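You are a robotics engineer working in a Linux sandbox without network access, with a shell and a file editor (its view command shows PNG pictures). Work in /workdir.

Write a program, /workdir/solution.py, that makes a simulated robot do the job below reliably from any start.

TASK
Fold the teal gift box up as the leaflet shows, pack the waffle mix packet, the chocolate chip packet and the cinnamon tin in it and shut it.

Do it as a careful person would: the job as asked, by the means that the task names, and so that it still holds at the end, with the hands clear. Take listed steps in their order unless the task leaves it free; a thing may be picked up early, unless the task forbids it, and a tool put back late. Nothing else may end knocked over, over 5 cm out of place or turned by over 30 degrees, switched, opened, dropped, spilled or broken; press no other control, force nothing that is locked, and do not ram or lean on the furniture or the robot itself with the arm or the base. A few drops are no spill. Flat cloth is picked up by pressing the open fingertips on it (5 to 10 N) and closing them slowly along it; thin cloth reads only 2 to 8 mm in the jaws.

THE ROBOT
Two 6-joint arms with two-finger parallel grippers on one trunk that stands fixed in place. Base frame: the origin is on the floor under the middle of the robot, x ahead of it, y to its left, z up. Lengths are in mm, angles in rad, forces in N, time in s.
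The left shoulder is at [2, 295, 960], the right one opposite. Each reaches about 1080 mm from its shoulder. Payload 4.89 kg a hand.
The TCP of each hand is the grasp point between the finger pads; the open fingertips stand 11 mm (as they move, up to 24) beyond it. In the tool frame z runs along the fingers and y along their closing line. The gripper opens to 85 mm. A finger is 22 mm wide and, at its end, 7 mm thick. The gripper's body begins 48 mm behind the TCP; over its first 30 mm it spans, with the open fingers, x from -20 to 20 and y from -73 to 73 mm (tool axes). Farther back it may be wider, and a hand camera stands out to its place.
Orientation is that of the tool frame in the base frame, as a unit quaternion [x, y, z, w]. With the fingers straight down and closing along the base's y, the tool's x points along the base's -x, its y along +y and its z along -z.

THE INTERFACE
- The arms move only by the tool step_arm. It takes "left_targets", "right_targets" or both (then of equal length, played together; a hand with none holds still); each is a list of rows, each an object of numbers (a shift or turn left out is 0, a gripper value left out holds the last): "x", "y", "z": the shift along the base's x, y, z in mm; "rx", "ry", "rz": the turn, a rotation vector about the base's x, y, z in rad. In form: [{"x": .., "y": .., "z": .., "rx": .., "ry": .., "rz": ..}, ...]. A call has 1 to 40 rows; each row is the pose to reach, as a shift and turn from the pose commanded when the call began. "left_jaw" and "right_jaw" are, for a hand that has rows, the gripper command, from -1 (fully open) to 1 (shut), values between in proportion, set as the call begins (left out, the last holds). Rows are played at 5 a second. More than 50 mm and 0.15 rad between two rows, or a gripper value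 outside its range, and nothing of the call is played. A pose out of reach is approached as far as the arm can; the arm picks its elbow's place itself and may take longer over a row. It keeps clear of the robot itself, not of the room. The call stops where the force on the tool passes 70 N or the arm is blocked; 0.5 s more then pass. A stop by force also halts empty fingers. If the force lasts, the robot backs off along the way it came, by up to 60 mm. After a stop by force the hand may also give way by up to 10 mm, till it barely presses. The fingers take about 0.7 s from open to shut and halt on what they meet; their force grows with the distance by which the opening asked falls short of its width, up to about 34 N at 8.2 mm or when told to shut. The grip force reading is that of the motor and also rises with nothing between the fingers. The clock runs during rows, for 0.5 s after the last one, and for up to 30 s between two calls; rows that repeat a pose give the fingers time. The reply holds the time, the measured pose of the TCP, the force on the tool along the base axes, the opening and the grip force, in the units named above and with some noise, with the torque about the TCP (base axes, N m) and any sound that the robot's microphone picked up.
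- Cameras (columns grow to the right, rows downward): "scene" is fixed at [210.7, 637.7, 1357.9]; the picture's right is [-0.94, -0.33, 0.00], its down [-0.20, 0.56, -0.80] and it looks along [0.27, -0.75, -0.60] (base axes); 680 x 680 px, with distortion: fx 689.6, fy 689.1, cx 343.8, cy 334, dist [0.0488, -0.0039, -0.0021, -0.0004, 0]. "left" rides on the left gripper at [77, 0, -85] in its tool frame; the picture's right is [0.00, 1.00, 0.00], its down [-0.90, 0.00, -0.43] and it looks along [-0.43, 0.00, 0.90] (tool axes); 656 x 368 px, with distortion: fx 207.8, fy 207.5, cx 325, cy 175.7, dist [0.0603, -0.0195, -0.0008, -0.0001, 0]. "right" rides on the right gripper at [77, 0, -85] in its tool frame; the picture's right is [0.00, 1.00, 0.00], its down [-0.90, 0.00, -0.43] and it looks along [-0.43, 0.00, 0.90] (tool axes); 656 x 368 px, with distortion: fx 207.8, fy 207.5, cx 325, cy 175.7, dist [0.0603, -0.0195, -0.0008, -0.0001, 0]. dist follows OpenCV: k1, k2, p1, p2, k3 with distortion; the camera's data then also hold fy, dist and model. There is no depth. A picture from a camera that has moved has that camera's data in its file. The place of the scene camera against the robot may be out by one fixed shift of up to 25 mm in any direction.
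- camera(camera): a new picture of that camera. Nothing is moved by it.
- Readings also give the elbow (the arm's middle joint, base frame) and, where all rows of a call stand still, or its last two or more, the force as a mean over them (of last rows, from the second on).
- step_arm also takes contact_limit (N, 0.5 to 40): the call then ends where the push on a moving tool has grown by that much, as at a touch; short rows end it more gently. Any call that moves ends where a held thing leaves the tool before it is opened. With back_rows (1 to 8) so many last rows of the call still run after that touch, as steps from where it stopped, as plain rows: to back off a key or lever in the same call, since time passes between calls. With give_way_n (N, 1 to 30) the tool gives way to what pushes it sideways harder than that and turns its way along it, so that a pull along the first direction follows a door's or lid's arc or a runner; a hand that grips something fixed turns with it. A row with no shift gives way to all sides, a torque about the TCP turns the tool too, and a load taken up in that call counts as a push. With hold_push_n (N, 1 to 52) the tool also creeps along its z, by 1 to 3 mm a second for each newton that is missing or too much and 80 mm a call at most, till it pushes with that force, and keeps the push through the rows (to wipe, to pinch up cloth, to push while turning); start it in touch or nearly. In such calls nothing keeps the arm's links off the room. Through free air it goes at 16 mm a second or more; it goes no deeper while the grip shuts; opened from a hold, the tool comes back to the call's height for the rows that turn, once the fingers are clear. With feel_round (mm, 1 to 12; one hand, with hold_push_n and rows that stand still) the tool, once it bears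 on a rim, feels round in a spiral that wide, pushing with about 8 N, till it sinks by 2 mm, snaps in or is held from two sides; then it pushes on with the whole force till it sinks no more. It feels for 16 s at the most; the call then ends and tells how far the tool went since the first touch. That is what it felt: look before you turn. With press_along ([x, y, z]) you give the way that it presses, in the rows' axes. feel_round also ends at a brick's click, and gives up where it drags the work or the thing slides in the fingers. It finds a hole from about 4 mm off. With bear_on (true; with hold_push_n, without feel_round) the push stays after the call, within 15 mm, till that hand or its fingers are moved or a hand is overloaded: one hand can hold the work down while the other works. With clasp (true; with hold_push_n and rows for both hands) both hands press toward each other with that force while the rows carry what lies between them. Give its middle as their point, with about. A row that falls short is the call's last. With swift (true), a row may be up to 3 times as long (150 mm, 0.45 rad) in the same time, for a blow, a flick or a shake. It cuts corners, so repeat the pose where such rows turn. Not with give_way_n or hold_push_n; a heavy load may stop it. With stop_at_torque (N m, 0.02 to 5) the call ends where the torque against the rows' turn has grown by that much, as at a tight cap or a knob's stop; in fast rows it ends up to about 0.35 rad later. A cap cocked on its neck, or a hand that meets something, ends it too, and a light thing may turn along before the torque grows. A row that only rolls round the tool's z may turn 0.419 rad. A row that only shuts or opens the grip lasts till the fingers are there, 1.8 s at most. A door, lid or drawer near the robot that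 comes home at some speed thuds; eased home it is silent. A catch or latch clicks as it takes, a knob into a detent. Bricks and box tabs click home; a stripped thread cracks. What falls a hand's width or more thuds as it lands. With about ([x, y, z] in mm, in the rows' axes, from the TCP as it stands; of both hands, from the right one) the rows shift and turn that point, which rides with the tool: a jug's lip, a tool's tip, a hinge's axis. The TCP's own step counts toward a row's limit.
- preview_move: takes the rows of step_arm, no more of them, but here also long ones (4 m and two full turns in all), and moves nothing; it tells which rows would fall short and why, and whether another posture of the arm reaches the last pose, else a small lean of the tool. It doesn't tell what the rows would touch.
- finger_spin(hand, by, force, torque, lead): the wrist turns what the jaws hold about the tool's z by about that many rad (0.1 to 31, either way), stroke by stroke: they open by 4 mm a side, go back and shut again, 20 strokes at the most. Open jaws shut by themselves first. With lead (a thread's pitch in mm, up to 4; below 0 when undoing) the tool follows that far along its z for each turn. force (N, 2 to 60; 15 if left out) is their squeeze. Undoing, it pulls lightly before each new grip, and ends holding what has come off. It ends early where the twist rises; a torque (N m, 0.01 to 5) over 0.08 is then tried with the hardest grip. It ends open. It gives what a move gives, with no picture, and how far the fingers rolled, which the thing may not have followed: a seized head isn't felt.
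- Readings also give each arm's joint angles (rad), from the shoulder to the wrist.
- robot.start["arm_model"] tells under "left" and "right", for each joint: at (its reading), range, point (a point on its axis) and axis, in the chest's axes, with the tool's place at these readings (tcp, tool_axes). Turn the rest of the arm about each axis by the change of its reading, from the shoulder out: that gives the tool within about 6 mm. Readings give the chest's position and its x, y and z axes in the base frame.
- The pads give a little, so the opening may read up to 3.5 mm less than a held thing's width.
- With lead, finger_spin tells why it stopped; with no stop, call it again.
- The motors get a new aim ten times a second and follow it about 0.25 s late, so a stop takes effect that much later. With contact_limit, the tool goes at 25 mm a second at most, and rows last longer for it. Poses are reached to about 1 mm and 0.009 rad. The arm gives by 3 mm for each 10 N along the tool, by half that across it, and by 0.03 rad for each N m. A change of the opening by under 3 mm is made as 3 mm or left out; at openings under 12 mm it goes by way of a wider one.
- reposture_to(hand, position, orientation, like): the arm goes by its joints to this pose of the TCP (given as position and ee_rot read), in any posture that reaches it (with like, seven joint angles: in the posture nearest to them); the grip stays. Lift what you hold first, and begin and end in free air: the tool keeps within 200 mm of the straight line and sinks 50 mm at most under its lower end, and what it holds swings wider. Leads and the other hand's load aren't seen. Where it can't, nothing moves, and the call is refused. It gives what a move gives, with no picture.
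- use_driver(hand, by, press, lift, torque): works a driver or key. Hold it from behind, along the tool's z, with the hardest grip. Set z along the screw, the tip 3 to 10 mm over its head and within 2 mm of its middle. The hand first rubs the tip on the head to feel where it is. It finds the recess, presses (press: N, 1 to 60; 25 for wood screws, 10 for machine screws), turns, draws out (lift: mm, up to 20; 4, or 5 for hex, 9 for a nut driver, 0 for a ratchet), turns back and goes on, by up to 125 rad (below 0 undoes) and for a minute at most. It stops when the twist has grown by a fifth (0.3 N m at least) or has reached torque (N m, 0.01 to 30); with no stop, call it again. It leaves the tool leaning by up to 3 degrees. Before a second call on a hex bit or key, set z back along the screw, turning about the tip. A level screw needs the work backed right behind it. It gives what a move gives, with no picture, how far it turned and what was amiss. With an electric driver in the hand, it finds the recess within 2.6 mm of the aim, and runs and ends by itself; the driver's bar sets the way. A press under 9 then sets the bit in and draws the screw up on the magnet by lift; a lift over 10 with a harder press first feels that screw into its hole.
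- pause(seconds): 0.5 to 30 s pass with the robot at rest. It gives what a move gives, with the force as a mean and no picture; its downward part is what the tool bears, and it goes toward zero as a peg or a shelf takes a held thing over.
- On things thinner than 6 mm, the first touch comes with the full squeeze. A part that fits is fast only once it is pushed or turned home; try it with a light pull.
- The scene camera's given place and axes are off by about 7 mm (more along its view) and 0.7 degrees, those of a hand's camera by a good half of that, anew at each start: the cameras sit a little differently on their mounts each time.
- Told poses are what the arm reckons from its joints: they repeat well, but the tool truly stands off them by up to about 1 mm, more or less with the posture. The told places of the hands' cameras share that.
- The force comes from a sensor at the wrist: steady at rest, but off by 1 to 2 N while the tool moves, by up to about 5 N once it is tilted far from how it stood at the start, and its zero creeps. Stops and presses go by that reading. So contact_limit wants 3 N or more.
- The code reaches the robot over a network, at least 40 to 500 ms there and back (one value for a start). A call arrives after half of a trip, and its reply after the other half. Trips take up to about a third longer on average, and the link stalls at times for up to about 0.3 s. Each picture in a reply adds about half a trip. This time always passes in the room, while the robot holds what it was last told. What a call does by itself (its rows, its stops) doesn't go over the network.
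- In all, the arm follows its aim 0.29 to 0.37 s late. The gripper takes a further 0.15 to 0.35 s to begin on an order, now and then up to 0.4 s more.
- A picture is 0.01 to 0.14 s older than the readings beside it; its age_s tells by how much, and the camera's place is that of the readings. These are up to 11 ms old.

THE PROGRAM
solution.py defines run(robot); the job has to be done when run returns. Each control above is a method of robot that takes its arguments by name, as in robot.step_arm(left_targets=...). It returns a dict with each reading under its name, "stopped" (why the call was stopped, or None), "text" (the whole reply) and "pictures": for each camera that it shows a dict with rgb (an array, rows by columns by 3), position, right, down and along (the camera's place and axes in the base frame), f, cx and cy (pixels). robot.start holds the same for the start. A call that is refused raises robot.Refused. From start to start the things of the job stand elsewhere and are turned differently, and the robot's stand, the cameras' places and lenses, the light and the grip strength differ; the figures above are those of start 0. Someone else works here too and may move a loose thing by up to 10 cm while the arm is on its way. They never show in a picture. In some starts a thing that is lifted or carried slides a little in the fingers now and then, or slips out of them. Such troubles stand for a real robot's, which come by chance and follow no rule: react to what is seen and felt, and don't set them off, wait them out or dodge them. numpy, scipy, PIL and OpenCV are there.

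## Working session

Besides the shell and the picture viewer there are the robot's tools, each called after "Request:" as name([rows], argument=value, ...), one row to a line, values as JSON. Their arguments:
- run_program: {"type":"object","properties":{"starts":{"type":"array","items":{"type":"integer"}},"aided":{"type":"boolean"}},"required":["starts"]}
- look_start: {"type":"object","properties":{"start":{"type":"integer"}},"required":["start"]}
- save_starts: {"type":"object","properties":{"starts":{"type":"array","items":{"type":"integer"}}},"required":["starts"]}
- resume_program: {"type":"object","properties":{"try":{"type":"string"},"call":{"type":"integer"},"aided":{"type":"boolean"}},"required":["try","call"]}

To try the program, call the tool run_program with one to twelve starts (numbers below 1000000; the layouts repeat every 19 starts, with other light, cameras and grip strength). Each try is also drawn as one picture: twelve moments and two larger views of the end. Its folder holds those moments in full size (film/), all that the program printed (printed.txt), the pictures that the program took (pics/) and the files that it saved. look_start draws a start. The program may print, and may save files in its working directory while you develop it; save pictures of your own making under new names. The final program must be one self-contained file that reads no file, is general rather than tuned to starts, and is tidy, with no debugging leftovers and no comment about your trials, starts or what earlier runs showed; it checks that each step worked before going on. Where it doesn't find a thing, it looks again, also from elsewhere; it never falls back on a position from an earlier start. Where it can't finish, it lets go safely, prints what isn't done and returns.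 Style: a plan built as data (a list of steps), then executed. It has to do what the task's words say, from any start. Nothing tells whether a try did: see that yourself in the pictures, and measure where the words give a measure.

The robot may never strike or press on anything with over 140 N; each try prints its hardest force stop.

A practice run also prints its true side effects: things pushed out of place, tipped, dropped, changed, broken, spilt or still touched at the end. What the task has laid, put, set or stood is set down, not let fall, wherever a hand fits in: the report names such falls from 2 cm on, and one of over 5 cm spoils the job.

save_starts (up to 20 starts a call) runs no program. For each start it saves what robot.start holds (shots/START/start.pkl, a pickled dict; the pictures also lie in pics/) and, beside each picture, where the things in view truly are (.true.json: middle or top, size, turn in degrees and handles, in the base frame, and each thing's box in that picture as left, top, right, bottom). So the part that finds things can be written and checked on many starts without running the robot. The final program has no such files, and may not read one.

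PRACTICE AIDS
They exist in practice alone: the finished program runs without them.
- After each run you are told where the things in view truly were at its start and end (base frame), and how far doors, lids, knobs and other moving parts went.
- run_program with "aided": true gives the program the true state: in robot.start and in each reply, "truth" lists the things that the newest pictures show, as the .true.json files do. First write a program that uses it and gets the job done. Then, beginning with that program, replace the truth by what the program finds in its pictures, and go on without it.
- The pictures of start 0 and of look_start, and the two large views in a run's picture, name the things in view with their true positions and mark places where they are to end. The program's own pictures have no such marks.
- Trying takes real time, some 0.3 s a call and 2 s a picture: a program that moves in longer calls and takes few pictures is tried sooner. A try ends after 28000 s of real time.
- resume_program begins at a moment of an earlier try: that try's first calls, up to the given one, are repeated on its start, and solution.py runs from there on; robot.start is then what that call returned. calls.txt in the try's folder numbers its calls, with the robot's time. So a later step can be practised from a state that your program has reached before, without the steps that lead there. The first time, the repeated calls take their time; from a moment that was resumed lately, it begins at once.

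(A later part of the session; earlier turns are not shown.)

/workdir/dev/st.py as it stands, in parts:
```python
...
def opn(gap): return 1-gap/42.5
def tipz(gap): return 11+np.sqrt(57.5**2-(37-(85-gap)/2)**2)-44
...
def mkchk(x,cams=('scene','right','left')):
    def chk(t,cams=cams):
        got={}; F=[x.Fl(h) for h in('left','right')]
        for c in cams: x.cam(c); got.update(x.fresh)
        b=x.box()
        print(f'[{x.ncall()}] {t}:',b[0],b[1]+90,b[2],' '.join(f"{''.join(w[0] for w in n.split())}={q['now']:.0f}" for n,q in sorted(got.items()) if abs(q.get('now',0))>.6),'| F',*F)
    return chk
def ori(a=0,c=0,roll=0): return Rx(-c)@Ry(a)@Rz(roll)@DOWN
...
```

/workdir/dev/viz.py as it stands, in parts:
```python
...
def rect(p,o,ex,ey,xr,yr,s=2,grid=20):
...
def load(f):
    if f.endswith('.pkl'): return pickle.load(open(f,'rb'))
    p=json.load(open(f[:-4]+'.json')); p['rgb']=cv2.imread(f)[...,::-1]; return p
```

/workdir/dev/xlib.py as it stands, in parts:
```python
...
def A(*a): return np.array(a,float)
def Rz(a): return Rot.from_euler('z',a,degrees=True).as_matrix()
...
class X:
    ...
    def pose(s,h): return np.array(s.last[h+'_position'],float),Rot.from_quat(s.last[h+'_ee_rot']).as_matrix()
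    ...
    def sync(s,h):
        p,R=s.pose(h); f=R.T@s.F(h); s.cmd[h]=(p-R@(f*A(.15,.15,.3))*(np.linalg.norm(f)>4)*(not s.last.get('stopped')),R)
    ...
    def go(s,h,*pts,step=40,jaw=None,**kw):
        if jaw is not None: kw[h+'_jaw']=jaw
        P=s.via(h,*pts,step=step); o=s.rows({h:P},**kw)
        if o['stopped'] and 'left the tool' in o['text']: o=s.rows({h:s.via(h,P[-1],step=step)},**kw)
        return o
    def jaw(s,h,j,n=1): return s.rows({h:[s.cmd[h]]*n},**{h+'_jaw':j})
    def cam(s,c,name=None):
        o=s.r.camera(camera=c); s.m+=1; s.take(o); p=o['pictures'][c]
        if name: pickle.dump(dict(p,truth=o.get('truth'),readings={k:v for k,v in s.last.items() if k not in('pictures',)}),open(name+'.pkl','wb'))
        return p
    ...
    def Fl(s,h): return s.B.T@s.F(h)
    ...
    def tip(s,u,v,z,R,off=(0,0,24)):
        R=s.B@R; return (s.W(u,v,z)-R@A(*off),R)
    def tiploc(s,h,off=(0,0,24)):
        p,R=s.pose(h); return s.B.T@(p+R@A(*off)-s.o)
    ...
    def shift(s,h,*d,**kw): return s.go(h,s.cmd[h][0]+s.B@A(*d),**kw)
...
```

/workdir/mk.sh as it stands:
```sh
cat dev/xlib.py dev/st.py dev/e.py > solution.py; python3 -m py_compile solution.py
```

View /tmp/a.png

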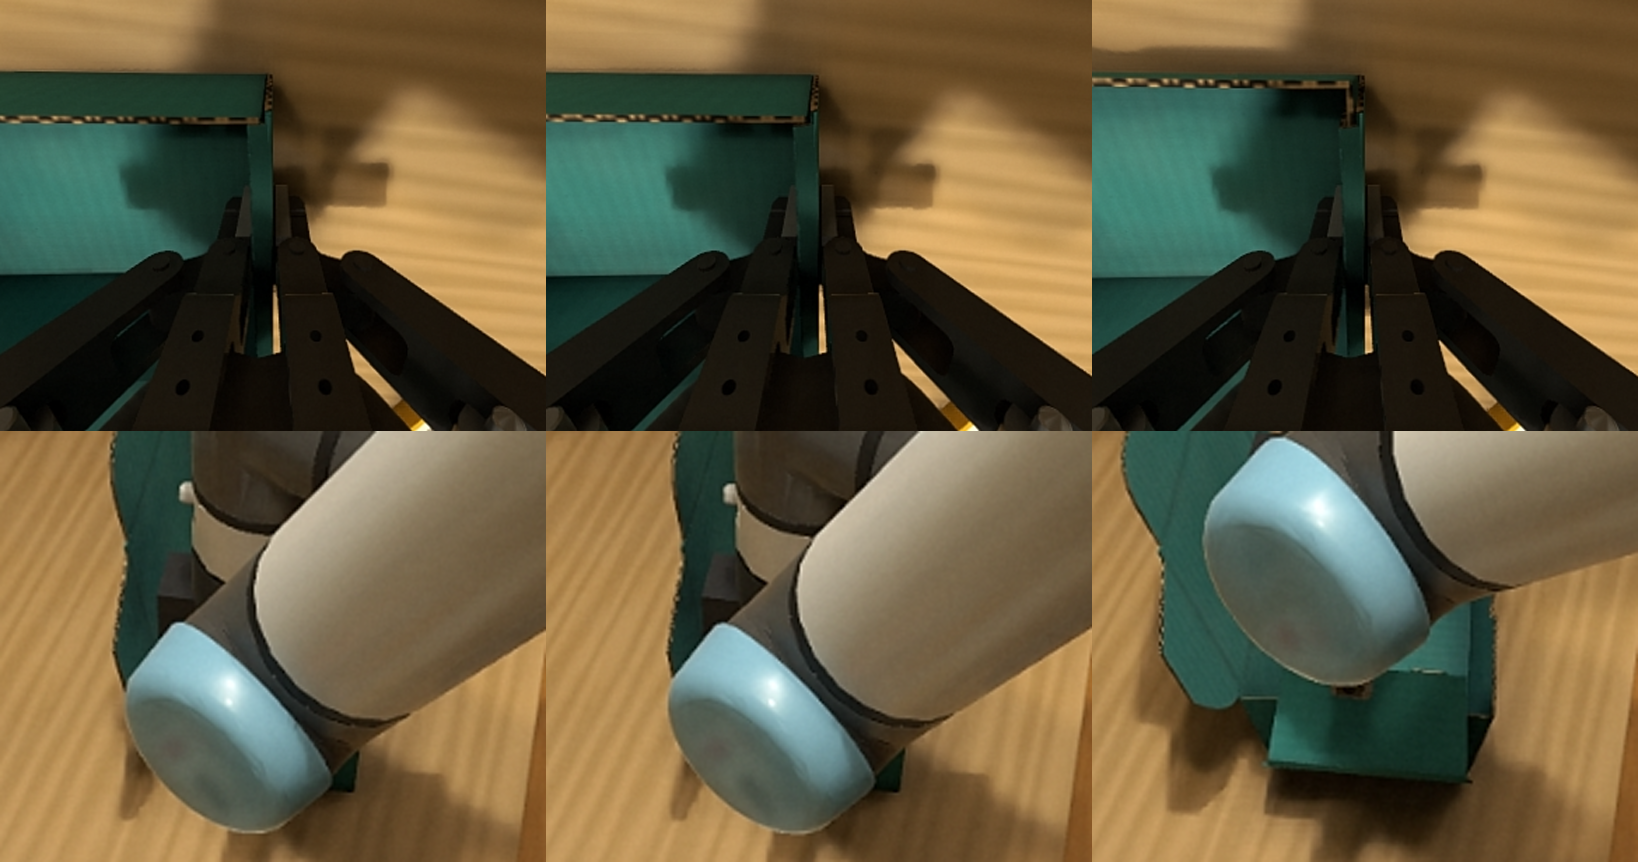

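```bash
cd /workdir; cat > dev/e.py <<'E'
def run(robot):
    x=X(robot); x.o=A(409,38,740); x.B=Rz(5); chk=mkchk(x); h='left'
    x.cmd['right']=x.pose('right')
    def a(t):
        got={}
        for c in ('left','right'): x.cam(c); got.update(x.fresh)
        print(t,[got.get(n,{}).get('now') for n in('front wall','back wall','left outer wall','left wall top','left inner wall')],x.Fl('left'),x.Fl('right')[2].round(1),x.tiploc('right',(0,0,tipz(26)))[2].round(1),x.last['left_finger_gap'])
    x.jaw(h,opn(12)); a('open')
    x.shift('right',0,0,4)
    for k in range(7):
        x.shift('right',0,0,1.3); a('ease')
        if k>0:
            x.jaw(h,1); x.shift(h,0,0,-6); a('   down'); x.jaw(h,opn(12)); x.shift(h,0,0,6)
E
sh mk.sh
```

```text
(no output)
```

Request:
resume_program(try="027_start8", call=176, aided=true)

```text
start 8: the program ran to its end; ended at 296 s after 61 calls; force stops 0; side effects: gift right front ear is still touched; gift right back ear is still touched; gift left inner is still touched; picture: runs/030_start8/film.png
truly, at the start (base frame, mm): teal gift box middle [405.0, 39.0, 741.0], turned -86.0 degrees; waffle mix packet middle [589.0, 263.0, 749.0], turned -18.0 degrees; teal gift box inside top [409.0, 39.0, 742.0], turned -86.0 degrees; chocolate chip packet middle [505.0, -200.0, 748.0], turned -164.0 degrees; cinnamon tin middle [644.0, -166.0, 748.0], turned -155.0 degrees; teal gift box right inner wall middle [419.0, -143.0, 741.0], turned to 0.0 degrees (shut 90.0, open 0.0); tomato slice middle [580.0, 390.0, 752.0], turned -87.0 degrees; teal gift box left lid wing middle [567.0, 156.0, 741.0], turned to 0.0 degrees (shut 90.0, open 0.0); teal gift box right wall top middle [417.0, -112.0, 741.0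], turned to 0.0 degrees (shut 90.0, open 0.0); teal gift box right back ear middle [497.0, -67.0, 741.0], turned to 0.0 degrees (shut 90.0, open 0.0); gift box leaflet middle [827.0, 50.0, 873.0], turned -91.0 degrees; teal gift box right outer wall middle [414.0, -81.0, 741.0], turned to -0.0 degrees (shut 90.0, open 0.0); teal gift box right lid wing middle [583.0, -52.0, 741.0], turned to 0.0 degrees (shut 90.0, open 0.0); sausage patty middle [498.0, 391.0, 753.0], turned -87.0 degrees; teal gift box tuck flap middle [654.0, 58.0, 741.0], turned to -0.0 degrees (shut 90.0, open 0.0); teal gift box left back ear middle [479.0, 158.0, 741.0], turned to 0.0 degrees (shut 90.0, open 0.0)
truly, at the end (base frame, mm): teal gift box middle [409.0, 38.0, 741.0], turned -85.0 degrees; waffle mix packet middle [589.0, 263.0, 749.0], turned -18.0 degrees; teal gift box inside top [413.0, 39.0, 742.0], turned -85.0 degrees; chocolate chip packet middle [505.0, -200.0, 748.0], turned -164.0 degrees; cinnamon tin middle [644.0, -166.0, 748.0], turned -155.0 degrees; teal gift box left inner wall middle [401.0, 123.0, 773.0], turned to 113.5 degrees (shut 90.0, open 0.0); teal gift box left outer wall middle [401.0, 129.0, 770.0], turned to 89.8 degrees (shut 90.0, open 0.0); teal gift box left wall top middle [401.0, 127.0, 800.0], turned to 62.2 degrees (shut 90.0, open 0.0); teal gift box left front ear middle [366.0, 124.0, 771.0], turned to 89.5 degrees (shut 90.0, open 0.0); teal gift box right front ear middle [381.0, -52.0, 771.0], turned to 91.2 degrees (shut 90.0, open 0.0); teal gift box right back ear middle [452.0, -48.0, 771.0], turned to 87.5 degrees (shut 90.0, open 0.0); teal gift box right outer wall middle [419.0, -81.0, 741.0], turned to 0.7 degrees (shut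 90.0, open 0.0); teal gift box right lid wing middle [492.0, -59.0, 854.0], turned to -0.4 degrees (shut 90.0, open 0.0); teal gift box right wall top middle [422.0, -112.0, 742.0], turned to 0.5 degrees (shut 90.0, open 0.0); teal gift box front wall middle [349.0, 33.0, 769.0], turned to 82.5 degrees (shut 90.0, open 0.0); teal gift box left lid wing middle [474.0, 149.0, 854.0], turned to 0.4 degrees (shut 90.0, open 0.0)
truly, parts that move: teal gift box right inner wall turns from 90 (shut) to 0 (open) degrees: 0 at the start, 0 to 0 on the way, 0 at the end; teal gift box left lid wing turns from 90 (shut) to 0 (open) degrees: 0 at the start, 0 to 0.4 on the way, 0.4 at the end; teal gift box right wall top turns from 90 (shut) to 0 (open) degrees: 0 at the start, 0 to 0.5 on the way, 0.5 at the end; teal gift box right back ear turns from 90 (shut) to 0 (open) degrees: 0 at the start, 0 to 87.7 on the way, 87.5 at the end; teal gift box right outer wall turns from 90 (shut) to 0 (open) degrees: -0 at the start, -0 to 0.7 on the way, 0.7 at the end; teal gift box right lid wing turns from 90 (shut) to 0 (open) degrees: 0 at the start, -0.4 to 0 on the way, -0.4 at the end; teal gift box tuck flap turns from 90 (shut) to 0 (open) degrees: -0 at the start, -0 to -0 on the way, -0 at the end; teal gift box left back ear turns from 90 (shut) to 0 (open) degrees: 0 at the start, 0 to 0 on the way, 0 at the end
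open [91.4, None, 89.8, 70.0, 105.8] [-0.2 -0.9 -0.1] 14.3 42.4 12.5
ease [90.5, None, 89.6, 69.8, 105.9] [-0.4 -0.8  0.1] 3.4 42.9 12.5
ease [89.4, None, 89.6, 69.6, 106.0] [-0.2 -0.9 -0.3] 3.2 43.9 12.5
   down [89.1, None, 90.0, 70.1, 110.1] [-3.6  2.2 15.8] 3.3 44.2 6.4
  resync left 15 [-0.1 -0.1  6. ]
  resync left 16 [ 0.  0. -6.]
ease [87.5, None, 89.7, 66.9, 108.6] [-0.8 -0.8 -0.1] 3.2 45.8 12.5
   down [87.4, None, 90.0, 68.8, 111.4] [-3.5  2.7 16.2] 4.2 46.0 6.4
  resync left 24 [-0.1  0.   5.7]
  resync left 25 [ 0.  0. -6.]
ease [84.0, 84.9, 89.5, 64.8, 107.1] [-0.1  0.1 -0.3] 3.6 47.2 12.8
   down [84.3, None, 90.0, 65.9, 114.1] [-4.2  2.2 17. ] 3.5 47.1 6.4
  resync left 33 [0.1 0.  5.9]
  resync left 34 [ 0.  0. -6.]
ease [84.2, None, 89.7, 65.1, 110.6] [-0.9 -1.  -0.1] 3.4 47.2 12.5
   down [84.2, None, 90.0, 65.8, 114.3] [-3.9  1.7 16.9] 2.8 47.3 6.4
  resync left 42 [ 0.  -0.1  6. ]
  resync left 43 [ 0.  0. -6.]
  resync right 44 [-0.8 -0.3 -5.1]
ease [82.6, None, 89.7, 64.9, 110.8] [-0.7 -1.1  0.3] 2.8 49.1 12.5
   down [82.6, None, 90.0, 65.6, 114.5] [-3.7  2.3 16.3] 2.8 49.3 6.4
  resync left 51 [0.8 0.2 5.6]
  resync left 52 [ 0.  0. -6.]
ease [82.5, None, 89.7, 63.6, 112.0] [-0.6 -0.7  0. ] 2.5 49.8 12.5
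   down [82.6, None, 90.0, 64.6, 115.5] [-3.5  2.2 13.1] 2.4 49.9 6.4
  resync left 60 [0.1 0.  5.7]
  resync left 61 [ 0.  0. -6.]
```

```bash
cd /workdir; tail -22 runs/028_start8/solution.py; cat runs/028_start8/printed.txt | cut -c1-200; ls runs/028_start8/pics | tr '\n' ' '; cat runs/028_start8/calls.txt | tail -50 | cut -c1-150 | head -5
```

```text
    x.rows({o:[T(t) for t in np.linspace(tilt,0,4)]})
    arc=lambda a:P(*np.interp(a,[13,25,45,65,85],[104,98,87,79,77])*A(-np.cos(np.radians(a)),np.sin(np.radians(a))),45)
    x.rows({h:[arc(a) for a in np.linspace(13,83,14)]})
    if first:
        x.rows({h:[arc(a) for a in np.linspace(83,25,7)]+[P(-100,25,45)]}); chk('creased',(h,'scene'))
        ungrip(x,o,70); press_ears(x,-s,chk)
        x.rows({h:[arc(a) for a in np.linspace(20,83,12)]})
    chk('up',(h,'scene'))
    for t,z,c,g in((-5,64,45,22),(-3,48,45,48),(-2,36,32,50),(-2,25,18,42),(-2,17,8,26),(-1.5,15,0,12)):
        q=P(t,z,c,g,-1); x.rows({h:x.line(x.cmd[h],q,step=8)+[q]},**{h+'_jaw':opn(g)}); chk(f'gap {g}',(h,'scene'))
    x.rows({h:[P(2.4,15,0)]*4},**{h+'_jaw':1}); chk('pinch')
def run(robot):
    x=X(robot); x.o=A(409,38,740); x.B=Rz(5); chk=mkchk(x); h='left'
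    print(x.last['left_finger_gap'],x.last['left_gripper_force'])
    for k in range(6):
        o=x.shift(h,0,0,-1.5); chk(f'down {k} gap {x.last["left_finger_gap"]}',(h,'scene'))
    x.jaw('left',opn(25)); chk('free')
    x.shift('left',0,0,80); chk('up')
    R=ori(0,10); x.go(h,x.tip(0,88,75,R),jaw=1); x.go(h,x.tip(0,88,50,R),contact_limit=3,step=1.5); print(x.tiploc(h))
    for n in(10,25,40):
        x.rows({h:[x.cmd[h]]*4},hold_push_n=n,bear_on=True); print(x.tiploc(h)); chk(f'press {n}',(h,'scene'))
    x.shift('left',0,0,50); unhold(x,'right',50); chk('all free')
6.4 25.3
[3] down 0 gap 6.4: [0. 0. 1.] 5.0 0 lbe=90 lfe=90 liw=109 low=90 lwt=71 rbe=85 rfe=88 row=1 | F [-0.8  0.9  6.5] [ 0.4  0.1 14.3]
[6] down 1 gap 6.4: [0. 0. 1.] 5.0 0 lbe=90 lfe=90 liw=109 low=90 lwt=71 rbe=85 rfe=88 row=1 | F [-1.9  0.9  9. ] [ 0.1  0.4 14.4]
[9] down 2 gap 6.4: [0. 0. 1.] 5.0 0 lbe=90 lfe=90 liw=109 low=90 lwt=71 rbe=85 rfe=88 row=1 | F [-2.9  1.6 14.5] [ 0.2  0.4 14.2]
[12] down 3 gap 6.4: [0. 0. 1.] 5.0 0 lbe=90 lfe=90 liw=109 low=90 lwt=71 rbe=85 rfe=88 row=1 | F [-2.7  1.3 15.4] [-0.1  0.3 14.3]
[15] down 4 gap 6.4: [0. 0. 1.] 5.0 0 lbe=90 lfe=90 liw=109 low=90 lwt=71 rbe=85 rfe=88 row=1 | F [-4.1  2.3 22.5] [ 0.1  0.4 14.1]
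[18] down 5 gap 6.4: [0. 0. 1.] 5.0 0 lbe=90 lfe=90 liw=108 low=90 lwt=72 rbe=85 rfe=88 row=1 | F [-4.7  3.  25.7] [ 0.5  0.4 13.9]
  resync left 19 [-0.2  0.   8.7]
[22] free: [0. 0. 1.] 5.0 0 fw=91 lbe=90 lfe=90 liw=102 low=90 lwt=66 rbe=85 rfe=88 row=1 | F [-0.3 -0.2 -0.2] [-0.1  0.3 14.4]
  resync left 23 [ 0.4  0.6 -8.8]
[26] up: [0. 0. 1.] 5.0 0 bw=92 lfe=90 liw=100 low=90 lwt=64 l=-10 rbe=85 rfe=88 row=1 | F [-0.2  0.4 -0.7] [ 0.5  0.1 13.5]
[ 0.1 87.6 62. ]
[ 0.3 86.9 61.1]
[31] press 10: [0. 0. 1.] 5.0 0 bw=92 fw=92 liw=84 low=89 lwt=70 rbe=85 rfe=88 row=1 | F [-1.4  1.2  8.1] [ 0.3  0.5 13.9]
[ 0.2 86.4 60.5]
[34] press 25: [0. 0. 1.] 5.0 0 bw=92 fw=91 liw=77 low=90 lwt=75 rbe=85 rfe=88 row=1 | F [-4.9  5.9 22.7] [ 0.3  0.4 13.6]
[ 0.3 86.4 60.3]
[37] press 40: [0. 0. 1.] 5.0 0 bw=92 fw=92 liw=75 low=90 lwt=76 rbe=86 rfe=89 row=1 | F [-8.1 10.7 37. ] [ 0.2 -0.6 14.2]
  resync left 38 [-1.8  0.6 -2. ]
  resync right 39 [-1.3 -1.  -1.5]
[42] all free: [0. 0. 1.] 5.0 0 lbe=86 lfe=88 liw=65 low=51 lwt=43 l=-3 rbe=84 rfe=87 row=1 | F [-0.7  0.3 -0.5] [ 0.2  0.5 -0.2]
213_left.json 213_left.png 215_left.json 215_left.png 216_scene.json 216_scene.png 218_left.json 218_left.png 219_scene.json 219_scene.png 221_left.json 221_left.png 222_scene.json 222_scene.png 224_left.json 224_left.png 225_scene.json 225_scene.png 227_left.json 227_left.png 228_scene.json 228_scene.png 230_left.json 230_left.png 231_scene.json 231_scene.png 233_scene.json 233_scene.png 234_right.json 234_right.png 235_left.json 235_left.png 237_scene.json 237_scene.png 238_right.json 238_right.png 239_left.json 239_left.png 243_left.json 243_left.png 244_scene.json 244_scene.png 246_left.json 246_left.png 247_scene.json 247_scene.png 249_left.json 249_left.png 250_scene.json 250_scene.png 253_scene.json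 253_scene.png 254_right.json 254_right.png 255_left.json 255_left.png 169 237.0 s camera
170 238.5 s step_arm
171 238.8 s camera
172 239.1 s camera
173 240.9 s step_arm
```

```bash
cd /workdir; python3 - <<'E'
import cv2,numpy as np,pickle,glob
print(glob.glob('runs/002_start2/*'))
print(glob.glob('runs/*/leaf*'))
E
```

```text
['runs/002_start2/top3.pkl', 'runs/002_start2/film', 'runs/002_start2/calls.txt', 'runs/002_start2/solution.py', 'runs/002_start2/top4.pkl', 'runs/002_start2/top2.pkl', 'runs/002_start2/g1.pkl', 'runs/002_start2/g2.pkl', 'runs/002_start2/printed.txt', 'runs/002_start2/top1.pkl', 'runs/002_start2/top6.pkl', 'runs/002_start2/top5.pkl', 'runs/002_start2/pics', 'runs/002_start2/g0.pkl', 'runs/002_start2/film.png', 'runs/002_start2/top0.pkl']
[]
```

```bash
cd /workdir; cut -c1-170 runs/027_start8/printed.txt; cut -c1-170 runs/025_start8/printed.txt | tail -22
```

```text
[8] creased: [ 0.4 -1.   1. ] 5.0 0 bw=69 fw=90 lbe=86 lfe=88 liw=1 low=39 lwt=1 rbe=84 rfe=88 row=1 | F [-0.5  2.3  0.8] [ 0.1 -0.4  0. ]
  z [ -0.3 -88.9  60.3]
[15] ears 62: [ 0.4 -1.   1. ] 5.0 0 bw=74 fw=83 liw=1 low=39 lwt=1 rbe=85 rfe=88 row=1 | F [-0.2  2.6  0.7] [-0.6 -0.2  2.8]
[18] ears 48: [ 0.5 -0.   1. ] 5.0 0 bw=82 fw=90 liw=1 low=39 lwt=1 rbe=85 rfe=88 row=1 | F [0.  2.6 0.8] [-0.2  0.1  1.9]
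[21] ears 36: [ 0.5 -0.   1. ] 5.0 0 bw=84 fw=85 liw=1 low=39 lwt=1 l=-1 rbe=85 rfe=88 row=1 | F [-0.2  2.7  0.9] [ 0.2 -0.1  1.8]
[24] ears 26: [ 0.5 -0.   1. ] 5.0 0 bw=84 fw=85 liw=1 low=39 lwt=1 rbe=85 rfe=88 row=1 | F [0.  2.6 0.9] [-0.2  0.   2. ]
  z [  0.5 -89.   44.4]
[28] pressed: [ 0.5 -0.   1. ] 5.0 0 bw=92 fw=92 liw=1 low=38 lwt=1 rbe=85 rfe=88 | F [0.  2.7 0.9] [-0.7 -0.5  7.8]
[31] up: [ 0.5 -0.   1. ] 5.0 0 lbe=89 lfe=89 liw=3 llw=1 low=85 lwt=3 rbe=85 rfe=88 row=1 | F [0.1 3.1 0.7] [-0.2 -0.6 13.9]
[34] gap 22: [ 0.5 -0.   2. ] 5.0 1 lbe=90 lfe=90 liw=12 low=90 lwt=19 rbe=85 rfe=88 row=1 | F [-0.3  4.4  1.2] [-0.5 -1.6 14.2]
[37] gap 48: [ 0.5 -0.   1. ] 5.0 0 lbe=90 lfe=90 liw=12 low=90 lwt=42 rbe=85 rfe=88 row=1 | F [-0.1  3.1  1.4] [-0.6  0.8 15.9]
[40] gap 50: [ 0.5 -0.   1. ] 5.0 0 lbe=90 lfe=90 liw=17 low=90 lwt=69 rbe=85 rfe=88 row=1 | F [-0.1  1.6  2.5] [-0.2  1.4 15.4]
[43] gap 42: [ 0.5 -0.   1. ] 5.0 0 lbe=90 lfe=90 liw=53 low=90 lwt=71 rbe=85 rfe=88 row=1 | F [-0.1  0.7  0.8] [ 0.2  0.8 14.3]
[46] gap 26: [ 0.4 -1.   1. ] 5.0 0 lbe=90 lfe=90 liw=83 low=90 lwt=71 rbe=85 rfe=88 row=1 | F [-0.9 -0.6  1.3] [ 0.4  0.6 14. ]
[49] gap 12: [ 0.4 -1.   1. ] 5.0 0 lbe=90 lfe=90 liw=102 low=90 lwt=72 rbe=85 rfe=88 row=1 | F [-0.2 -1.2  1. ] [ 0.5  0.7 14.4]
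[53] pinch: [ 0.4 -1.   1. ] 5.0 0 fw=91 lbe=90 lfe=90 liw=109 low=90 lwt=71 rbe=85 rfe=88 row=1 | F [ 0.4 -0.4 -0.1] [-0.2  0.1 14.4]
[57] free: [ 0.4 -1.   1. ] 5.0 0 fw=92 lfe=90 liw=100 low=90 lwt=65 rbe=85 rfe=88 row=1 | F [-0.2 -0.2 -0.2] [-0.3  0.3 14.3]
  resync right 59 [-1.  -0.1 -1.3]
[62] all free: [ 0.4 -1.   1. ] 5.0 0 lbe=86 lfe=88 liw=61 low=51 lwt=40 rbe=84 rfe=88 row=1 | F [-0.2 -0.3 -0.3] [ 0.2 -0.1 -0.6]
[5] tap: [-0.5  0.   1. ] 5.0 0 bw=86 fw=90 lbe=86 lfe=88 llw=1 rbe=85 rfe=88 | F [ 1.4  1.6 -1.7] [-0.2 -0.2 -0.3]
[9] tapped: [-0.5  0.   1. ] 5.0 0 bw=75 fw=90 lfe=88 llw=1 rbe=85 rfe=88 | F [-0.4  1.3  0.6] [ 0.1 -0.1  0.3]
[14] under: [ 0.3 -2.  18. ] 5.0 11 bw=74 fw=90 lbe=86 lfe=88 rbe=85 rfe=88 row=10 | F [-0.4  2.2  0.2] [0.5 0.1 0.2]
[18] up: [-0.6 -1.   1. ] 5.0 0 fw=90 lbe=88 lfe=89 liw=4 llw=1 low=86 lwt=4 rbe=84 rfe=88 row=1 | F [-0.   3.   0.8] [-0.1 -1.3 -0.1]
[21] gap 25: [ 0.4 -1.   1. ] 4.0 0 fw=90 lbe=92 lfe=90 liw=13 llw=1 low=90 lwt=24 rbe=84 rfe=88 row=1 | F [-0.1  4.1  0.8] [-0.3 -2.   0.4]
[24] gap 50: [ 0.4 -1.   1. ] 5.0 0 bw=74 fw=90 lbe=95 lfe=90 liw=13 llw=1 low=90 lwt=43 rbe=84 rfe=88 row=1 | F [-0.4  3.4  1.5] [ 0.1 -1.6 -0.2]
[27] gap 50: [-0.5  0.   1. ] 5.0 0 bw=74 fw=90 lbe=97 lfe=90 liw=33 llw=1 low=90 lwt=54 rbe=84 rfe=88 row=1 | F [0.2 1.1 2. ] [-0.4 -0.1  0.4]
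[30] gap 42: [-0.6 -1.   1. ] 5.0 0 bw=74 fw=90 lbe=92 lfe=90 liw=91 llw=1 low=90 lwt=33 rbe=84 rfe=88 row=1 | F [-0.1  0.2  3. ] [-0.1 -0.1  0.6]
[33] gap 26: [-0.5  0.   1. ] 5.0 0 bw=75 fw=90 lbe=90 lfe=90 liw=114 llw=1 low=90 lwt=32 rbe=84 rfe=88 row=1 | F [-1.6 -3.5 12.8] [ 0.8  2.4 -0.3]
[36] gap 12: [0.6 1.  1. ] 5.0 0 bw=76 fw=90 lbe=90 lfe=90 liw=122 llw=1 low=90 lwt=45 rbe=84 rfe=88 row=1 | F [-0.1 -2.6 11.1] [ 0.8  4.1 -0.1]
[40] pinch: [ 0.5 -0.   1. ] 5.0 0 bw=78 fw=90 lbe=90 lfe=90 liw=125 llw=1 low=90 lwt=54 rbe=84 rfe=88 row=1 | F [-0.4 -2.   5.1] [0.3 0.8 0.5]
[44] free: [0.6 1.  1. ] 5.0 0 bw=79 fw=90 lfe=90 liw=111 llw=1 low=89 lwt=44 rbe=84 rfe=88 row=1 | F [-1.  -1.9  3. ] [0.2 2.5 0. ]
```

```bash
cd /workdir; cat dev/viz.py; ls runs/00[2-9]*/pics | head -40; python3 - <<'E'
import pickle
for k in range(3):
    p=pickle.load(open(f'/workdir/runs/002_start2/g{k}.pkl','rb')); print(p['position'],p['along'])
for k in range(7):
    p=pickle.load(open(f'/workdir/runs/002_start2/top{k}.pkl','rb')); print(p['position'],p['along'])
E
```

```text
import pickle,numpy as np,cv2,json,glob,os
def proj(p,P):
    d=P-np.array(p['position']); x=d@np.array(p['right']); y=d@np.array(p['down']); z=d@np.array(p['along'])
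    z=np.where(z>1,z,np.nan)
    x=x/z;y=y/z;k1,k2,p1,p2,k3=p['dist'];r=x*x+y*y;s=1+k1*r+k2*r*r+k3*r**3
    s=np.where(r<3.6,s,np.nan)
    return np.stack([p['f']*(x*s+2*p1*x*y+p2*(r+2*x*x))+p['cx'],p['fy']*(y*s+p1*(r+2*y*y)+2*p2*x*y)+p['cy']],-1)
def rect(p,o,ex,ey,xr,yr,s=2,grid=20):
    xs=np.arange(xr[0],xr[1],1/s); ys=np.arange(yr[0],yr[1],1/s)
    P=o+xs[None,:,None]*ex+ys[:,None,None]*ey
    q=np.nan_to_num(proj(p,P),nan=-99).astype(np.float32)
    im=cv2.remap(np.ascontiguousarray(p['rgb'][...,::-1]),q[...,0],q[...,1],cv2.INTER_CUBIC)
    if grid:
        ov=im.copy()
        for a in range(int(np.ceil(xr[0]/grid))*grid,xr[1],grid):
            cv2.line(ov,(int((a-xr[0])*s),0),(int((a-xr[0])*s),im.shape[0]),(255,255,255),1); cv2.putText(im,str(a),(int((a-xr[0])*s)+1,10),0,.33,(0,255,255),1);cv2.putText(ov,str(a),(int((a-xr[0])*s)+1,10),0,.33,(0,255,255),1)
        for a in range(int(np.ceil(yr[0]/grid))*grid,yr[1],grid):
            cv2.line(ov,(0,int((a-yr[0])*s)),(im.shape[1],int((a-yr[0])*s)),(255,255,255),1); cv2.putText(im,str(a),(0,int((a-yr[0])*s)-1),0,.33,(0,255,255),1);cv2.putText(ov,str(a),(0,int((a-yr[0])*s)-1),0,.33,(0,255,255),1)
        im=cv2.addWeighted(im,.75,ov,.25,0)
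    return im
def load(f):
    if f.endswith('.pkl'): return pickle.load(open(f,'rb'))
    p=json.load(open(f[:-4]+'.json')); p['rgb']=cv2.imread(f)[...,::-1]; return p
runs/002_start2/pics:
000_left.json
000_left.png
000_right.json
000_right.png
000_scene.json
000_scene.png
001_scene.json
001_scene.png
004_left.json
004_left.png
007_left.json
007_left.png
009_left.json
009_left.png
011_left.json
011_left.png
013_left.json
013_left.png
016_left.json
016_left.png
018_left.json
018_left.png
033_right.json
033_right.png
035_right.json
035_right.png
038_right.json
038_right.png
039_scene.json
039_scene.png

runs/003_start2/pics:
000_left.json
000_left.png
000_right.json
000_right.png
000_scene.json
000_scene.png
001_scene.json
[ 405.4 -152.  1019.3] [-0.0693  0.9947 -0.0754]
[ 405.6 -152.2 1019.2] [-0.0685  0.9948 -0.0747]
[ 405.6 -152.3 1019.2] [-0.0685  0.9948 -0.0747]
[397.  -22.7 908.6] [ 0.0087  0.0045 -1.    ]
[329.9  82.9 908.6] [ 0.0097  0.0023 -1.    ]
[407.5 128.4 908.6] [ 0.0076  0.0033 -1.    ]
[490.7  83.8 908.8] [ 0.008   0.0041 -1.    ]
[553.   48.6 907.9] [ 0.0072  0.0046 -1.    ]
[561.2 -72.1 908.9] [ 0.0083  0.0047 -1.    ]
[ 428.  -171.   908.6] [ 0.0096  0.0041 -1.    ]
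```

```bash
cd /workdir; python3 - <<'E'
import sys; sys.path.insert(0,'dev')
from viz import *
from scipy.spatial.transform import Rotation as Rot
p=load('runs/002_start2/top2.pkl'); 
b=[t for t in (p['truth'] if isinstance(p['truth'],list) else p['truth']['things']) if t['name']=='teal gift box'][0]
print(b)
a=np.radians(b['yaw']+90); eu=np.array([np.cos(a),np.sin(a),0]); ev=np.array([-np.sin(a),np.cos(a),0])
o=np.array([*b['centre'][:2],741.8])
im=rect(p,o,eu,ev,(-80,80),(70,225),s=5,grid=0)
cv2.imwrite('/tmp/a.png',im)
E
```

```text
{'name': 'teal gift box', 'centre': [397.0, -23.0, 741.0], 'size': [181.0, 112.0, 2.0], 'yaw': -86.0, 'tilt': 0, 'foot_top_z': [740.0, 742.0]}
```

View /tmp/a.png

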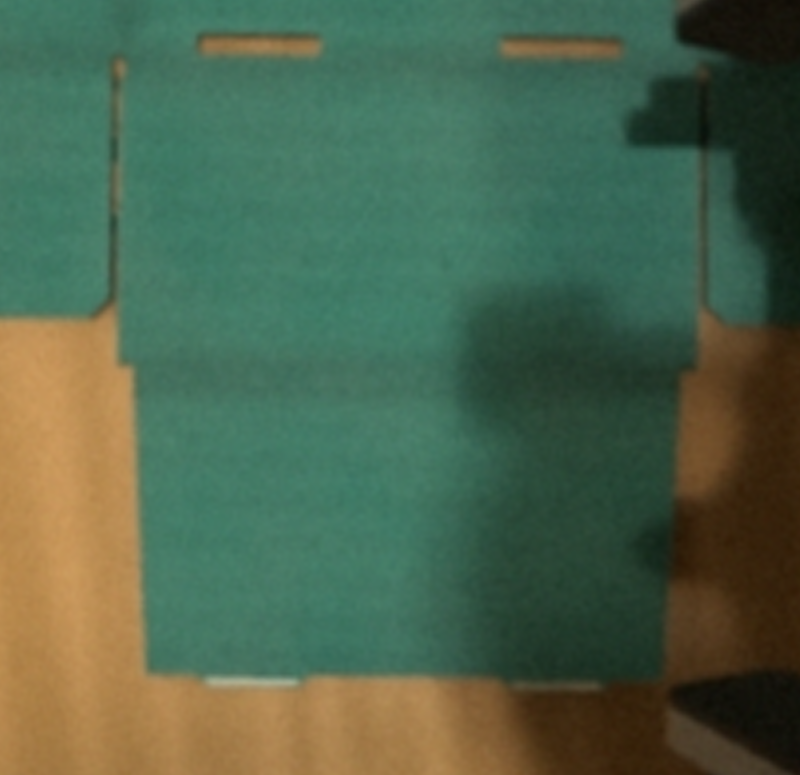

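```bash
cd /workdir; cat > dev/e.py <<'E'
def run(robot):
    x=X(robot); x.o=A(409,38,740); x.B=Rz(5); chk=mkchk(x); h='left'
    x.cmd['right']=x.pose('right')
    def a(t):
        got={}
        for c in ('left','right'): x.cam(c); got.update(x.fresh)
        print(t,[got.get(n,{}).get('now') for n in('front wall','back wall','left outer wall','left wall top','left inner wall')],x.Fl('left'),x.tiploc('left'),x.tiploc('right',(0,0,tipz(26)))[2].round(1),x.last['left_finger_gap'],x.last['left_gripper_force'])
    x.jaw(h,opn(12)); a('open')
    x.shift('right',0,0,4); x.shift('right',0,0,1.3); x.shift('right',0,0,1.5); a('ease')
    x.shift(h,0,0,6)
    for g in (8,7):
        x.jaw(h,opn(g),3); a(f'gap {g}'); x.jaw(h,opn(13))
    x.jaw(h,opn(5)); a('gap 5')
    for k in range(4):
        x.shift(h,0,0,-4,step=2); a('   down')
    x.jaw(h,opn(25)); a('open'); x.shift(h,0,0,80); x.shift('right',0,0,30); a('free')
E
sh mk.sh
```

```text
(no output)
```

Request:
resume_program(try="027_start8", call=176, aided=true)

```text
start 8: the program ran to its end; ended at 273 s after 39 calls; force stops 0; side effects: none; picture: runs/031_start8/film.png
truly, at the start (base frame, mm): teal gift box middle [405.0, 39.0, 741.0], turned -86.0 degrees; waffle mix packet middle [589.0, 263.0, 749.0], turned -18.0 degrees; teal gift box inside top [409.0, 39.0, 742.0], turned -86.0 degrees; chocolate chip packet middle [505.0, -200.0, 748.0], turned -164.0 degrees; cinnamon tin middle [644.0, -166.0, 748.0], turned -155.0 degrees; teal gift box right inner wall middle [419.0, -143.0, 741.0], turned to 0.0 degrees (shut 90.0, open 0.0); tomato slice middle [580.0, 390.0, 752.0], turned -87.0 degrees; teal gift box left lid wing middle [567.0, 156.0, 741.0], turned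 to 0.0 degrees (shut 90.0, open 0.0); teal gift box right wall top middle [417.0, -112.0, 741.0], turned to 0.0 degrees (shut 90.0, open 0.0); teal gift box right back ear middle [497.0, -67.0, 741.0], turned to 0.0 degrees (shut 90.0, open 0.0); gift box leaflet middle [827.0, 50.0, 873.0], turned -91.0 degrees; teal gift box right outer wall middle [414.0, -81.0, 741.0], turned to -0.0 degrees (shut 90.0, open 0.0); teal gift box right lid wing middle [583.0, -52.0, 741.0], turned to 0.0 degrees (shut 90.0, open 0.0); sausage patty middle [498.0, 391.0, 753.0], turned -87.0 degrees; teal gift box tuck flap middle [654.0, 58.0, 741.0], turned to -0.0 degrees (shut 90.0, open 0.0); teal gift box left back ear middle [479.0, 158.0, 741.0], turned to 0.0 degrees (shut 90.0, open 0.0)
truly, at the end (base frame, mm): teal gift box middle [409.0, 43.0, 741.0], turned -85.0 degrees; waffle mix packet middle [589.0, 263.0, 749.0], turned -18.0 degrees; teal gift box inside top [413.0, 43.0, 742.0], turned -85.0 degrees; chocolate chip packet middle [505.0, -200.0, 748.0], turned -164.0 degrees; cinnamon tin middle [644.0, -166.0, 748.0], turned -155.0 degrees; teal gift box left inner wall middle [400.0, 142.0, 801.0], turned to 67.7 degrees (shut 90.0, open 0.0); teal gift box left wall top middle [398.0, 169.0, 789.0], turned to 40.8 degrees (shut 90.0, open 0.0); teal gift box right front ear middle [379.0, -52.0, 773.0], turned to 83.2 degrees (shut 90.0, open 0.0); teal gift box right back ear middle [456.0, -46.0, 774.0], turned to 80.0 degrees (shut 90.0, open 0.0); teal gift box left front ear middle [364.0, 128.0, 773.0], turned to 88.5 degrees (shut 90.0, open 0.0); teal gift box left back ear middle [440.0, 136.0, 774.0], turned to 86.2 degrees (shut 90.0, open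 0.0); teal gift box left outer wall middle [399.0, 151.0, 764.0], turned to 51.3 degrees (shut 90.0, open 0.0); teal gift box right lid wing middle [507.0, -54.0, 850.0], turned to -0.4 degrees (shut 90.0, open 0.0); teal gift box left lid wing middle [489.0, 154.0, 850.0], turned to 0.4 degrees (shut 90.0, open 0.0); teal gift box right outer wall middle [419.0, -77.0, 741.0], turned to 0.8 degrees (shut 90.0, open 0.0); teal gift box right wall top middle [422.0, -108.0, 742.0], turned to 0.5 degrees (shut 90.0, open 0.0)
truly, parts that move: teal gift box right inner wall turns from 90 (shut) to 0 (open) degrees: 0 at the start, 0 to 0 on the way, 0 at the end; teal gift box left lid wing turns from 90 (shut) to 0 (open) degrees: 0 at the start, 0 to 0.4 on the way, 0.4 at the end; teal gift box right wall top turns from 90 (shut) to 0 (open) degrees: 0 at the start, 0 to 0.5 on the way, 0.5 at the end; teal gift box right back ear turns from 90 (shut) to 0 (open) degrees: 0 at the start, 0 to 84.9 on the way, 80 at the end; teal gift box right outer wall turns from 90 (shut) to 0 (open) degrees: -0 at the start, -0 to 0.9 on the way, 0.8 at the end; teal gift box right lid wing turns from 90 (shut) to 0 (open) degrees: 0 at the start, -0.4 to 0 on the way, -0.4 at the end; teal gift box tuck flap turns from 90 (shut) to 0 (open) degrees: -0 at the start, -0 to -0 on the way, -0 at the end; teal gift box left back ear turns from 90 (shut) to 0 (open) degrees: 0 at the start, 0 to 86.2 on the way, 86.2 at the end
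open [91.4, None, 89.8, 70.0, 105.8] [-0.2 -0.8  0.1] [-1.5 89.  15.8] 42.4 12.5 0.3
ease [89.4, None, 89.6, 69.7, 105.9] [-0.5 -0.9 -0.1] [-1.4 89.  15.6] 43.8 12.5 0.9
gap 8 [89.2, None, 89.8, 68.0, 110.4] [-0.4 -0.4 -0.3] [-1.  89.  21.2] 44.0 7.5 0.9
  # 14 stopped in row 3 (left hand): the held thing left the tool; the commanded pose is now the measured one
gap 7 [88.0, None, 89.9, 65.8, 112.2] [-0.2 -1.1 -0.3] [-1.2 89.  21.7] 45.3 7.5 0.5
gap 5 [87.8, None, 90.2, 66.1, 114.0] [-0.3  0.  -0.2] [-1.1 89.3 21.2] 45.6 6.4 23.3
   down [87.7, None, 90.0, 66.2, 113.9] [-1.3  1.   4.3] [-1.  89.4 19.3] 45.7 6.4 3.9
   down [87.7, None, 90.0, 66.8, 113.3] [-0.7  0.9  4.6] [-0.6 89.3 14.9] 45.8 6.4 3.6
   down [87.6, None, 89.9, 67.3, 112.7] [-1.5  0.8  4.1] [-0.7 89.4 10.6] 45.8 6.4 3.6
   down [87.6, 88.1, 89.9, 67.2, 112.9] [1.1 0.9 4.6] [-0.9 89.2  6.7] 45.7 6.4 3.7
open [87.6, 88.1, 89.4, 63.7, 106.0] [-0.5 -0.8  0.9] [-1.1 89.3  5.4] 45.7 25.2 0.6
  resync right 37 [-0.9  0.3 -5.1]
free [None, None, 51.3, 40.8, 67.7] [-0.4 -0.2 -0.3] [-0.9 89.2 85.5] 74.1 25.2 0.0
```

```bash
cd /workdir; cat > dev/e.py <<'E'
def run(robot):
    x=X(robot); x.o=A(409,38,740); x.B=Rz(5); chk=mkchk(x); h='left'
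    x.cmd['right']=x.pose('right')
    def a(t):
        got={}
        for c in ('left','right'): x.cam(c); got.update(x.fresh)
        print(t,[got.get(n,{}).get('now') for n in('front wall','back wall','left outer wall','left wall top','left inner wall')],x.Fl('left'),x.tiploc('left'),x.tiploc('right',(0,0,tipz(26)))[2].round(1),x.last['left_finger_gap'],x.last['left_gripper_force'])
    x.jaw(h,opn(12))
    x.shift('right',0,0,4); x.shift('right',0,0,1.3); x.shift('right',0,0,1.5); a('ease')
    x.shift(h,0,0,9)
    x.jaw(h,1,3); a('shut')
    for k in range(7):
        o=x.shift(h,0,0,-4,step=2); a('   down')
        if x.Fl(h)[2]>48 or o['stopped']: break
    x.jaw(h,opn(25)); a('open'); x.sync(h); x.shift(h,0,0,80); x.shift('right',0,0,30); a('free')
E
sh mk.sh
```

```text
(no output)
```

Request:
resume_program(try="027_start8", call=176, aided=true)

```text
start 8: the program ran to its end; ended at 270 s after 38 calls; force stops 0; side effects: gift lid is still touched; picture: runs/032_start8/film.png
truly, at the start (base frame, mm): teal gift box middle [405.0, 39.0, 741.0], turned -86.0 degrees; waffle mix packet middle [589.0, 263.0, 749.0], turned -18.0 degrees; teal gift box inside top [409.0, 39.0, 742.0], turned -86.0 degrees; chocolate chip packet middle [505.0, -200.0, 748.0], turned -164.0 degrees; cinnamon tin middle [644.0, -166.0, 748.0], turned -155.0 degrees; teal gift box right inner wall middle [419.0, -143.0, 741.0], turned to 0.0 degrees (shut 90.0, open 0.0); tomato slice middle [580.0, 390.0, 752.0], turned -87.0 degrees; teal gift box left lid wing middle [567.0, 156.0, 741.0], turned to 0.0 degrees (shut 90.0, open 0.0); teal gift box right wall top middle [417.0, -112.0, 741.0], turned to 0.0 degrees (shut 90.0, open 0.0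); teal gift box right back ear middle [497.0, -67.0, 741.0], turned to 0.0 degrees (shut 90.0, open 0.0); gift box leaflet middle [827.0, 50.0, 873.0], turned -91.0 degrees; teal gift box right outer wall middle [414.0, -81.0, 741.0], turned to -0.0 degrees (shut 90.0, open 0.0); teal gift box right lid wing middle [583.0, -52.0, 741.0], turned to 0.0 degrees (shut 90.0, open 0.0); sausage patty middle [498.0, 391.0, 753.0], turned -87.0 degrees; teal gift box tuck flap middle [654.0, 58.0, 741.0], turned to -0.0 degrees (shut 90.0, open 0.0); teal gift box left back ear middle [479.0, 158.0, 741.0], turned to 0.0 degrees (shut 90.0, open 0.0)
truly, at the end (base frame, mm): teal gift box middle [410.0, 38.0, 741.0], turned -85.0 degrees; waffle mix packet middle [589.0, 263.0, 749.0], turned -18.0 degrees; teal gift box inside top [414.0, 38.0, 742.0], turned -85.0 degrees; chocolate chip packet middle [505.0, -200.0, 748.0], turned -164.0 degrees; cinnamon tin middle [644.0, -166.0, 748.0], turned -155.0 degrees; teal gift box left wall top middle [401.0, 126.0, 799.0], turned to 86.4 degrees (shut 90.0, open 0.0); teal gift box left lid wing middle [460.0, 147.0, 855.0], turned to 0.4 degrees (shut 90.0, open 0.0); teal gift box right lid wing middle [480.0, -60.0, 855.0], turned to -0.5 degrees (shut 90.0, open 0.0); teal gift box left inner wall middle [402.0, 123.0, 771.0], turned to 92.9 degrees (shut 90.0, open 0.0); teal gift box left outer wall middle [401.0, 129.0, 770.0], turned to 89.5 degrees (shut 90.0, open 0.0); teal gift box right front ear middle [387.0, -54.0, 769.0], turned to 87.3 degrees (shut 90.0, open 0.0); teal gift box right back ear middle [450.0, -49.0, 769.0], turned to 84.3 degrees (shut 90.0, open 0.0); teal gift box left front ear middle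 [370.0, 123.0, 769.0], turned to 89.5 degrees (shut 90.0, open 0.0); teal gift box right outer wall middle [421.0, -81.0, 741.0], turned to 0.7 degrees (shut 90.0, open 0.0); teal gift box lid middle [470.0, 44.0, 854.0], turned to -3.8 degrees (shut 90.0, open 0.0); teal gift box right wall top middle [424.0, -113.0, 742.0], turned to 0.5 degrees (shut 90.0, open 0.0)
truly, parts that move: teal gift box right inner wall turns from 90 (shut) to 0 (open) degrees: 0 at the start, 0 to 0 on the way, 0 at the end; teal gift box left lid wing turns from 90 (shut) to 0 (open) degrees: 0 at the start, 0 to 0.4 on the way, 0.4 at the end; teal gift box right wall top turns from 90 (shut) to 0 (open) degrees: 0 at the start, 0 to 0.5 on the way, 0.5 at the end; teal gift box right back ear turns from 90 (shut) to 0 (open) degrees: 0 at the start, 0 to 85.4 on the way, 84.3 at the end; teal gift box right outer wall turns from 90 (shut) to 0 (open) degrees: -0 at the start, -0 to 0.8 on the way, 0.7 at the end; teal gift box right lid wing turns from 90 (shut) to 0 (open) degrees: 0 at the start, -0.5 to 0 on the way, -0.5 at the end; teal gift box tuck flap turns from 90 (shut) to 0 (open) degrees: -0 at the start, -0 to -0 on the way, -0 at the end; teal gift box left back ear turns from 90 (shut) to 0 (open) degrees: 0 at the start, 0 to 0 on the way, 0 at the end
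ease [89.4, None, 89.6, 69.7, 105.9] [-0.3 -0.8 -0.4] [-1.4 89.1 15.6] 43.7 12.5 0.9
shut [89.2, None, 89.9, 68.6, 111.5] [-0.4  0.  -0.2] [-1.7 89.1 23.3] 44.1 6.4 24.7
   down [89.1, None, 90.0, 68.5, 111.7] [-1.1  0.7  2.5] [-1.2 89.2 21.4] 44.2 6.4 25.3
   down [89.1, None, 90.0, 68.3, 111.8] [-3.   2.1 16.1] [-1.3 89.1 21.4] 44.5 6.4 24.8
   down [89.0, None, 90.1, 70.2, 110.0] [-5.1  3.  25.5] [-1.3 89.1 21.3] 44.5 6.4 25.2
   down [89.0, None, 90.1, 74.3, 106.1] [-5.1  4.1 26.5] [-0.8 88.9 17.7] 44.5 6.4 25.8
   down [89.0, None, 90.0, 78.3, 102.1] [-3.9  4.1 27.1] [-0.1 89.1 13.3] 44.5 6.4 24.9
   down [89.0, None, 90.0, 83.3, 97.2] [-2.6  4.1 27.2] [ 0.2 89.   9.6] 44.5 6.4 24.8
   down [89.0, 89.6, 90.0, 87.7, 92.8] [-2.5  4.2 27.3] [ 0.6 88.9  5.8] 44.5 6.4 24.5
  resync left 32 [1.7 0.  9.1]
open [89.0, 89.6, 89.5, 86.4, 92.9] [-0.4 -0.3  0.7] [ 0.4 89.1  5.7] 44.5 25.2 0.0
  resync left 35 [-2.   0.1 -9.5]
  resync right 36 [-1.3 -1.2 -5.4]
free [None, None, 89.5, 86.4, 92.9] [-0.6 -0.3 -0.3] [-1.5 89.2 76.1] 73.8 25.2 0.1
```

```bash
cd /workdir
tail -14 runs/032_start8/calls.txt | cut -c1-100
cat > dev/e.py <<'E'
def run(robot):
    x=X(robot); x.o=A(409,38,740); x.B=Rz(5); chk=mkchk(x); h='left'
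    x.cmd['right']=x.pose('right')
    def a(t):
        got={}
        for c in ('left','right'): x.cam(c); got.update(x.fresh)
        print(t,[got.get(n,{}).get('now') for n in('front wall','back wall','left outer wall','left wall top','left inner wall')],x.Fl('left'),x.tiploc('left'),x.last['left_finger_gap'],x.last['left_gripper_force'])
    x.jaw(h,opn(14)); x.shift('right',0,0,12); x.shift('right',0,0,12); a('ease')
    R=ori(0,0)
    for n in range(3):
        x.go(h,x.tip(0,89,46,R)); x.jaw(h,1,3); a('shut')
        for k in range(4):
            o=x.shift(h,0,0,-11,step=2); a('   down')
            if x.Fl(h)[2]>48 or o['stopped']: break
        x.jaw(h,opn(14)); a('open'); x.sync(h)
    x.jaw(h,opn(25)); x.shift(h,0,0,80); a('free'); print(o['text'])
E
sh mk.sh
```

```text
201 260.1 s camera
202 261.5 s step_arm
203 261.7 s camera
204 262.1 s camera
205 263.4 s step_arm
206 263.7 s camera
207 264.0 s camera
208 266.0 s step_arm
209 266.2 s camera
210 266.6 s camera
211 267.9 s step_arm
212 269.0 s step_arm
213 269.2 s camera
214 269.6 s camera
```

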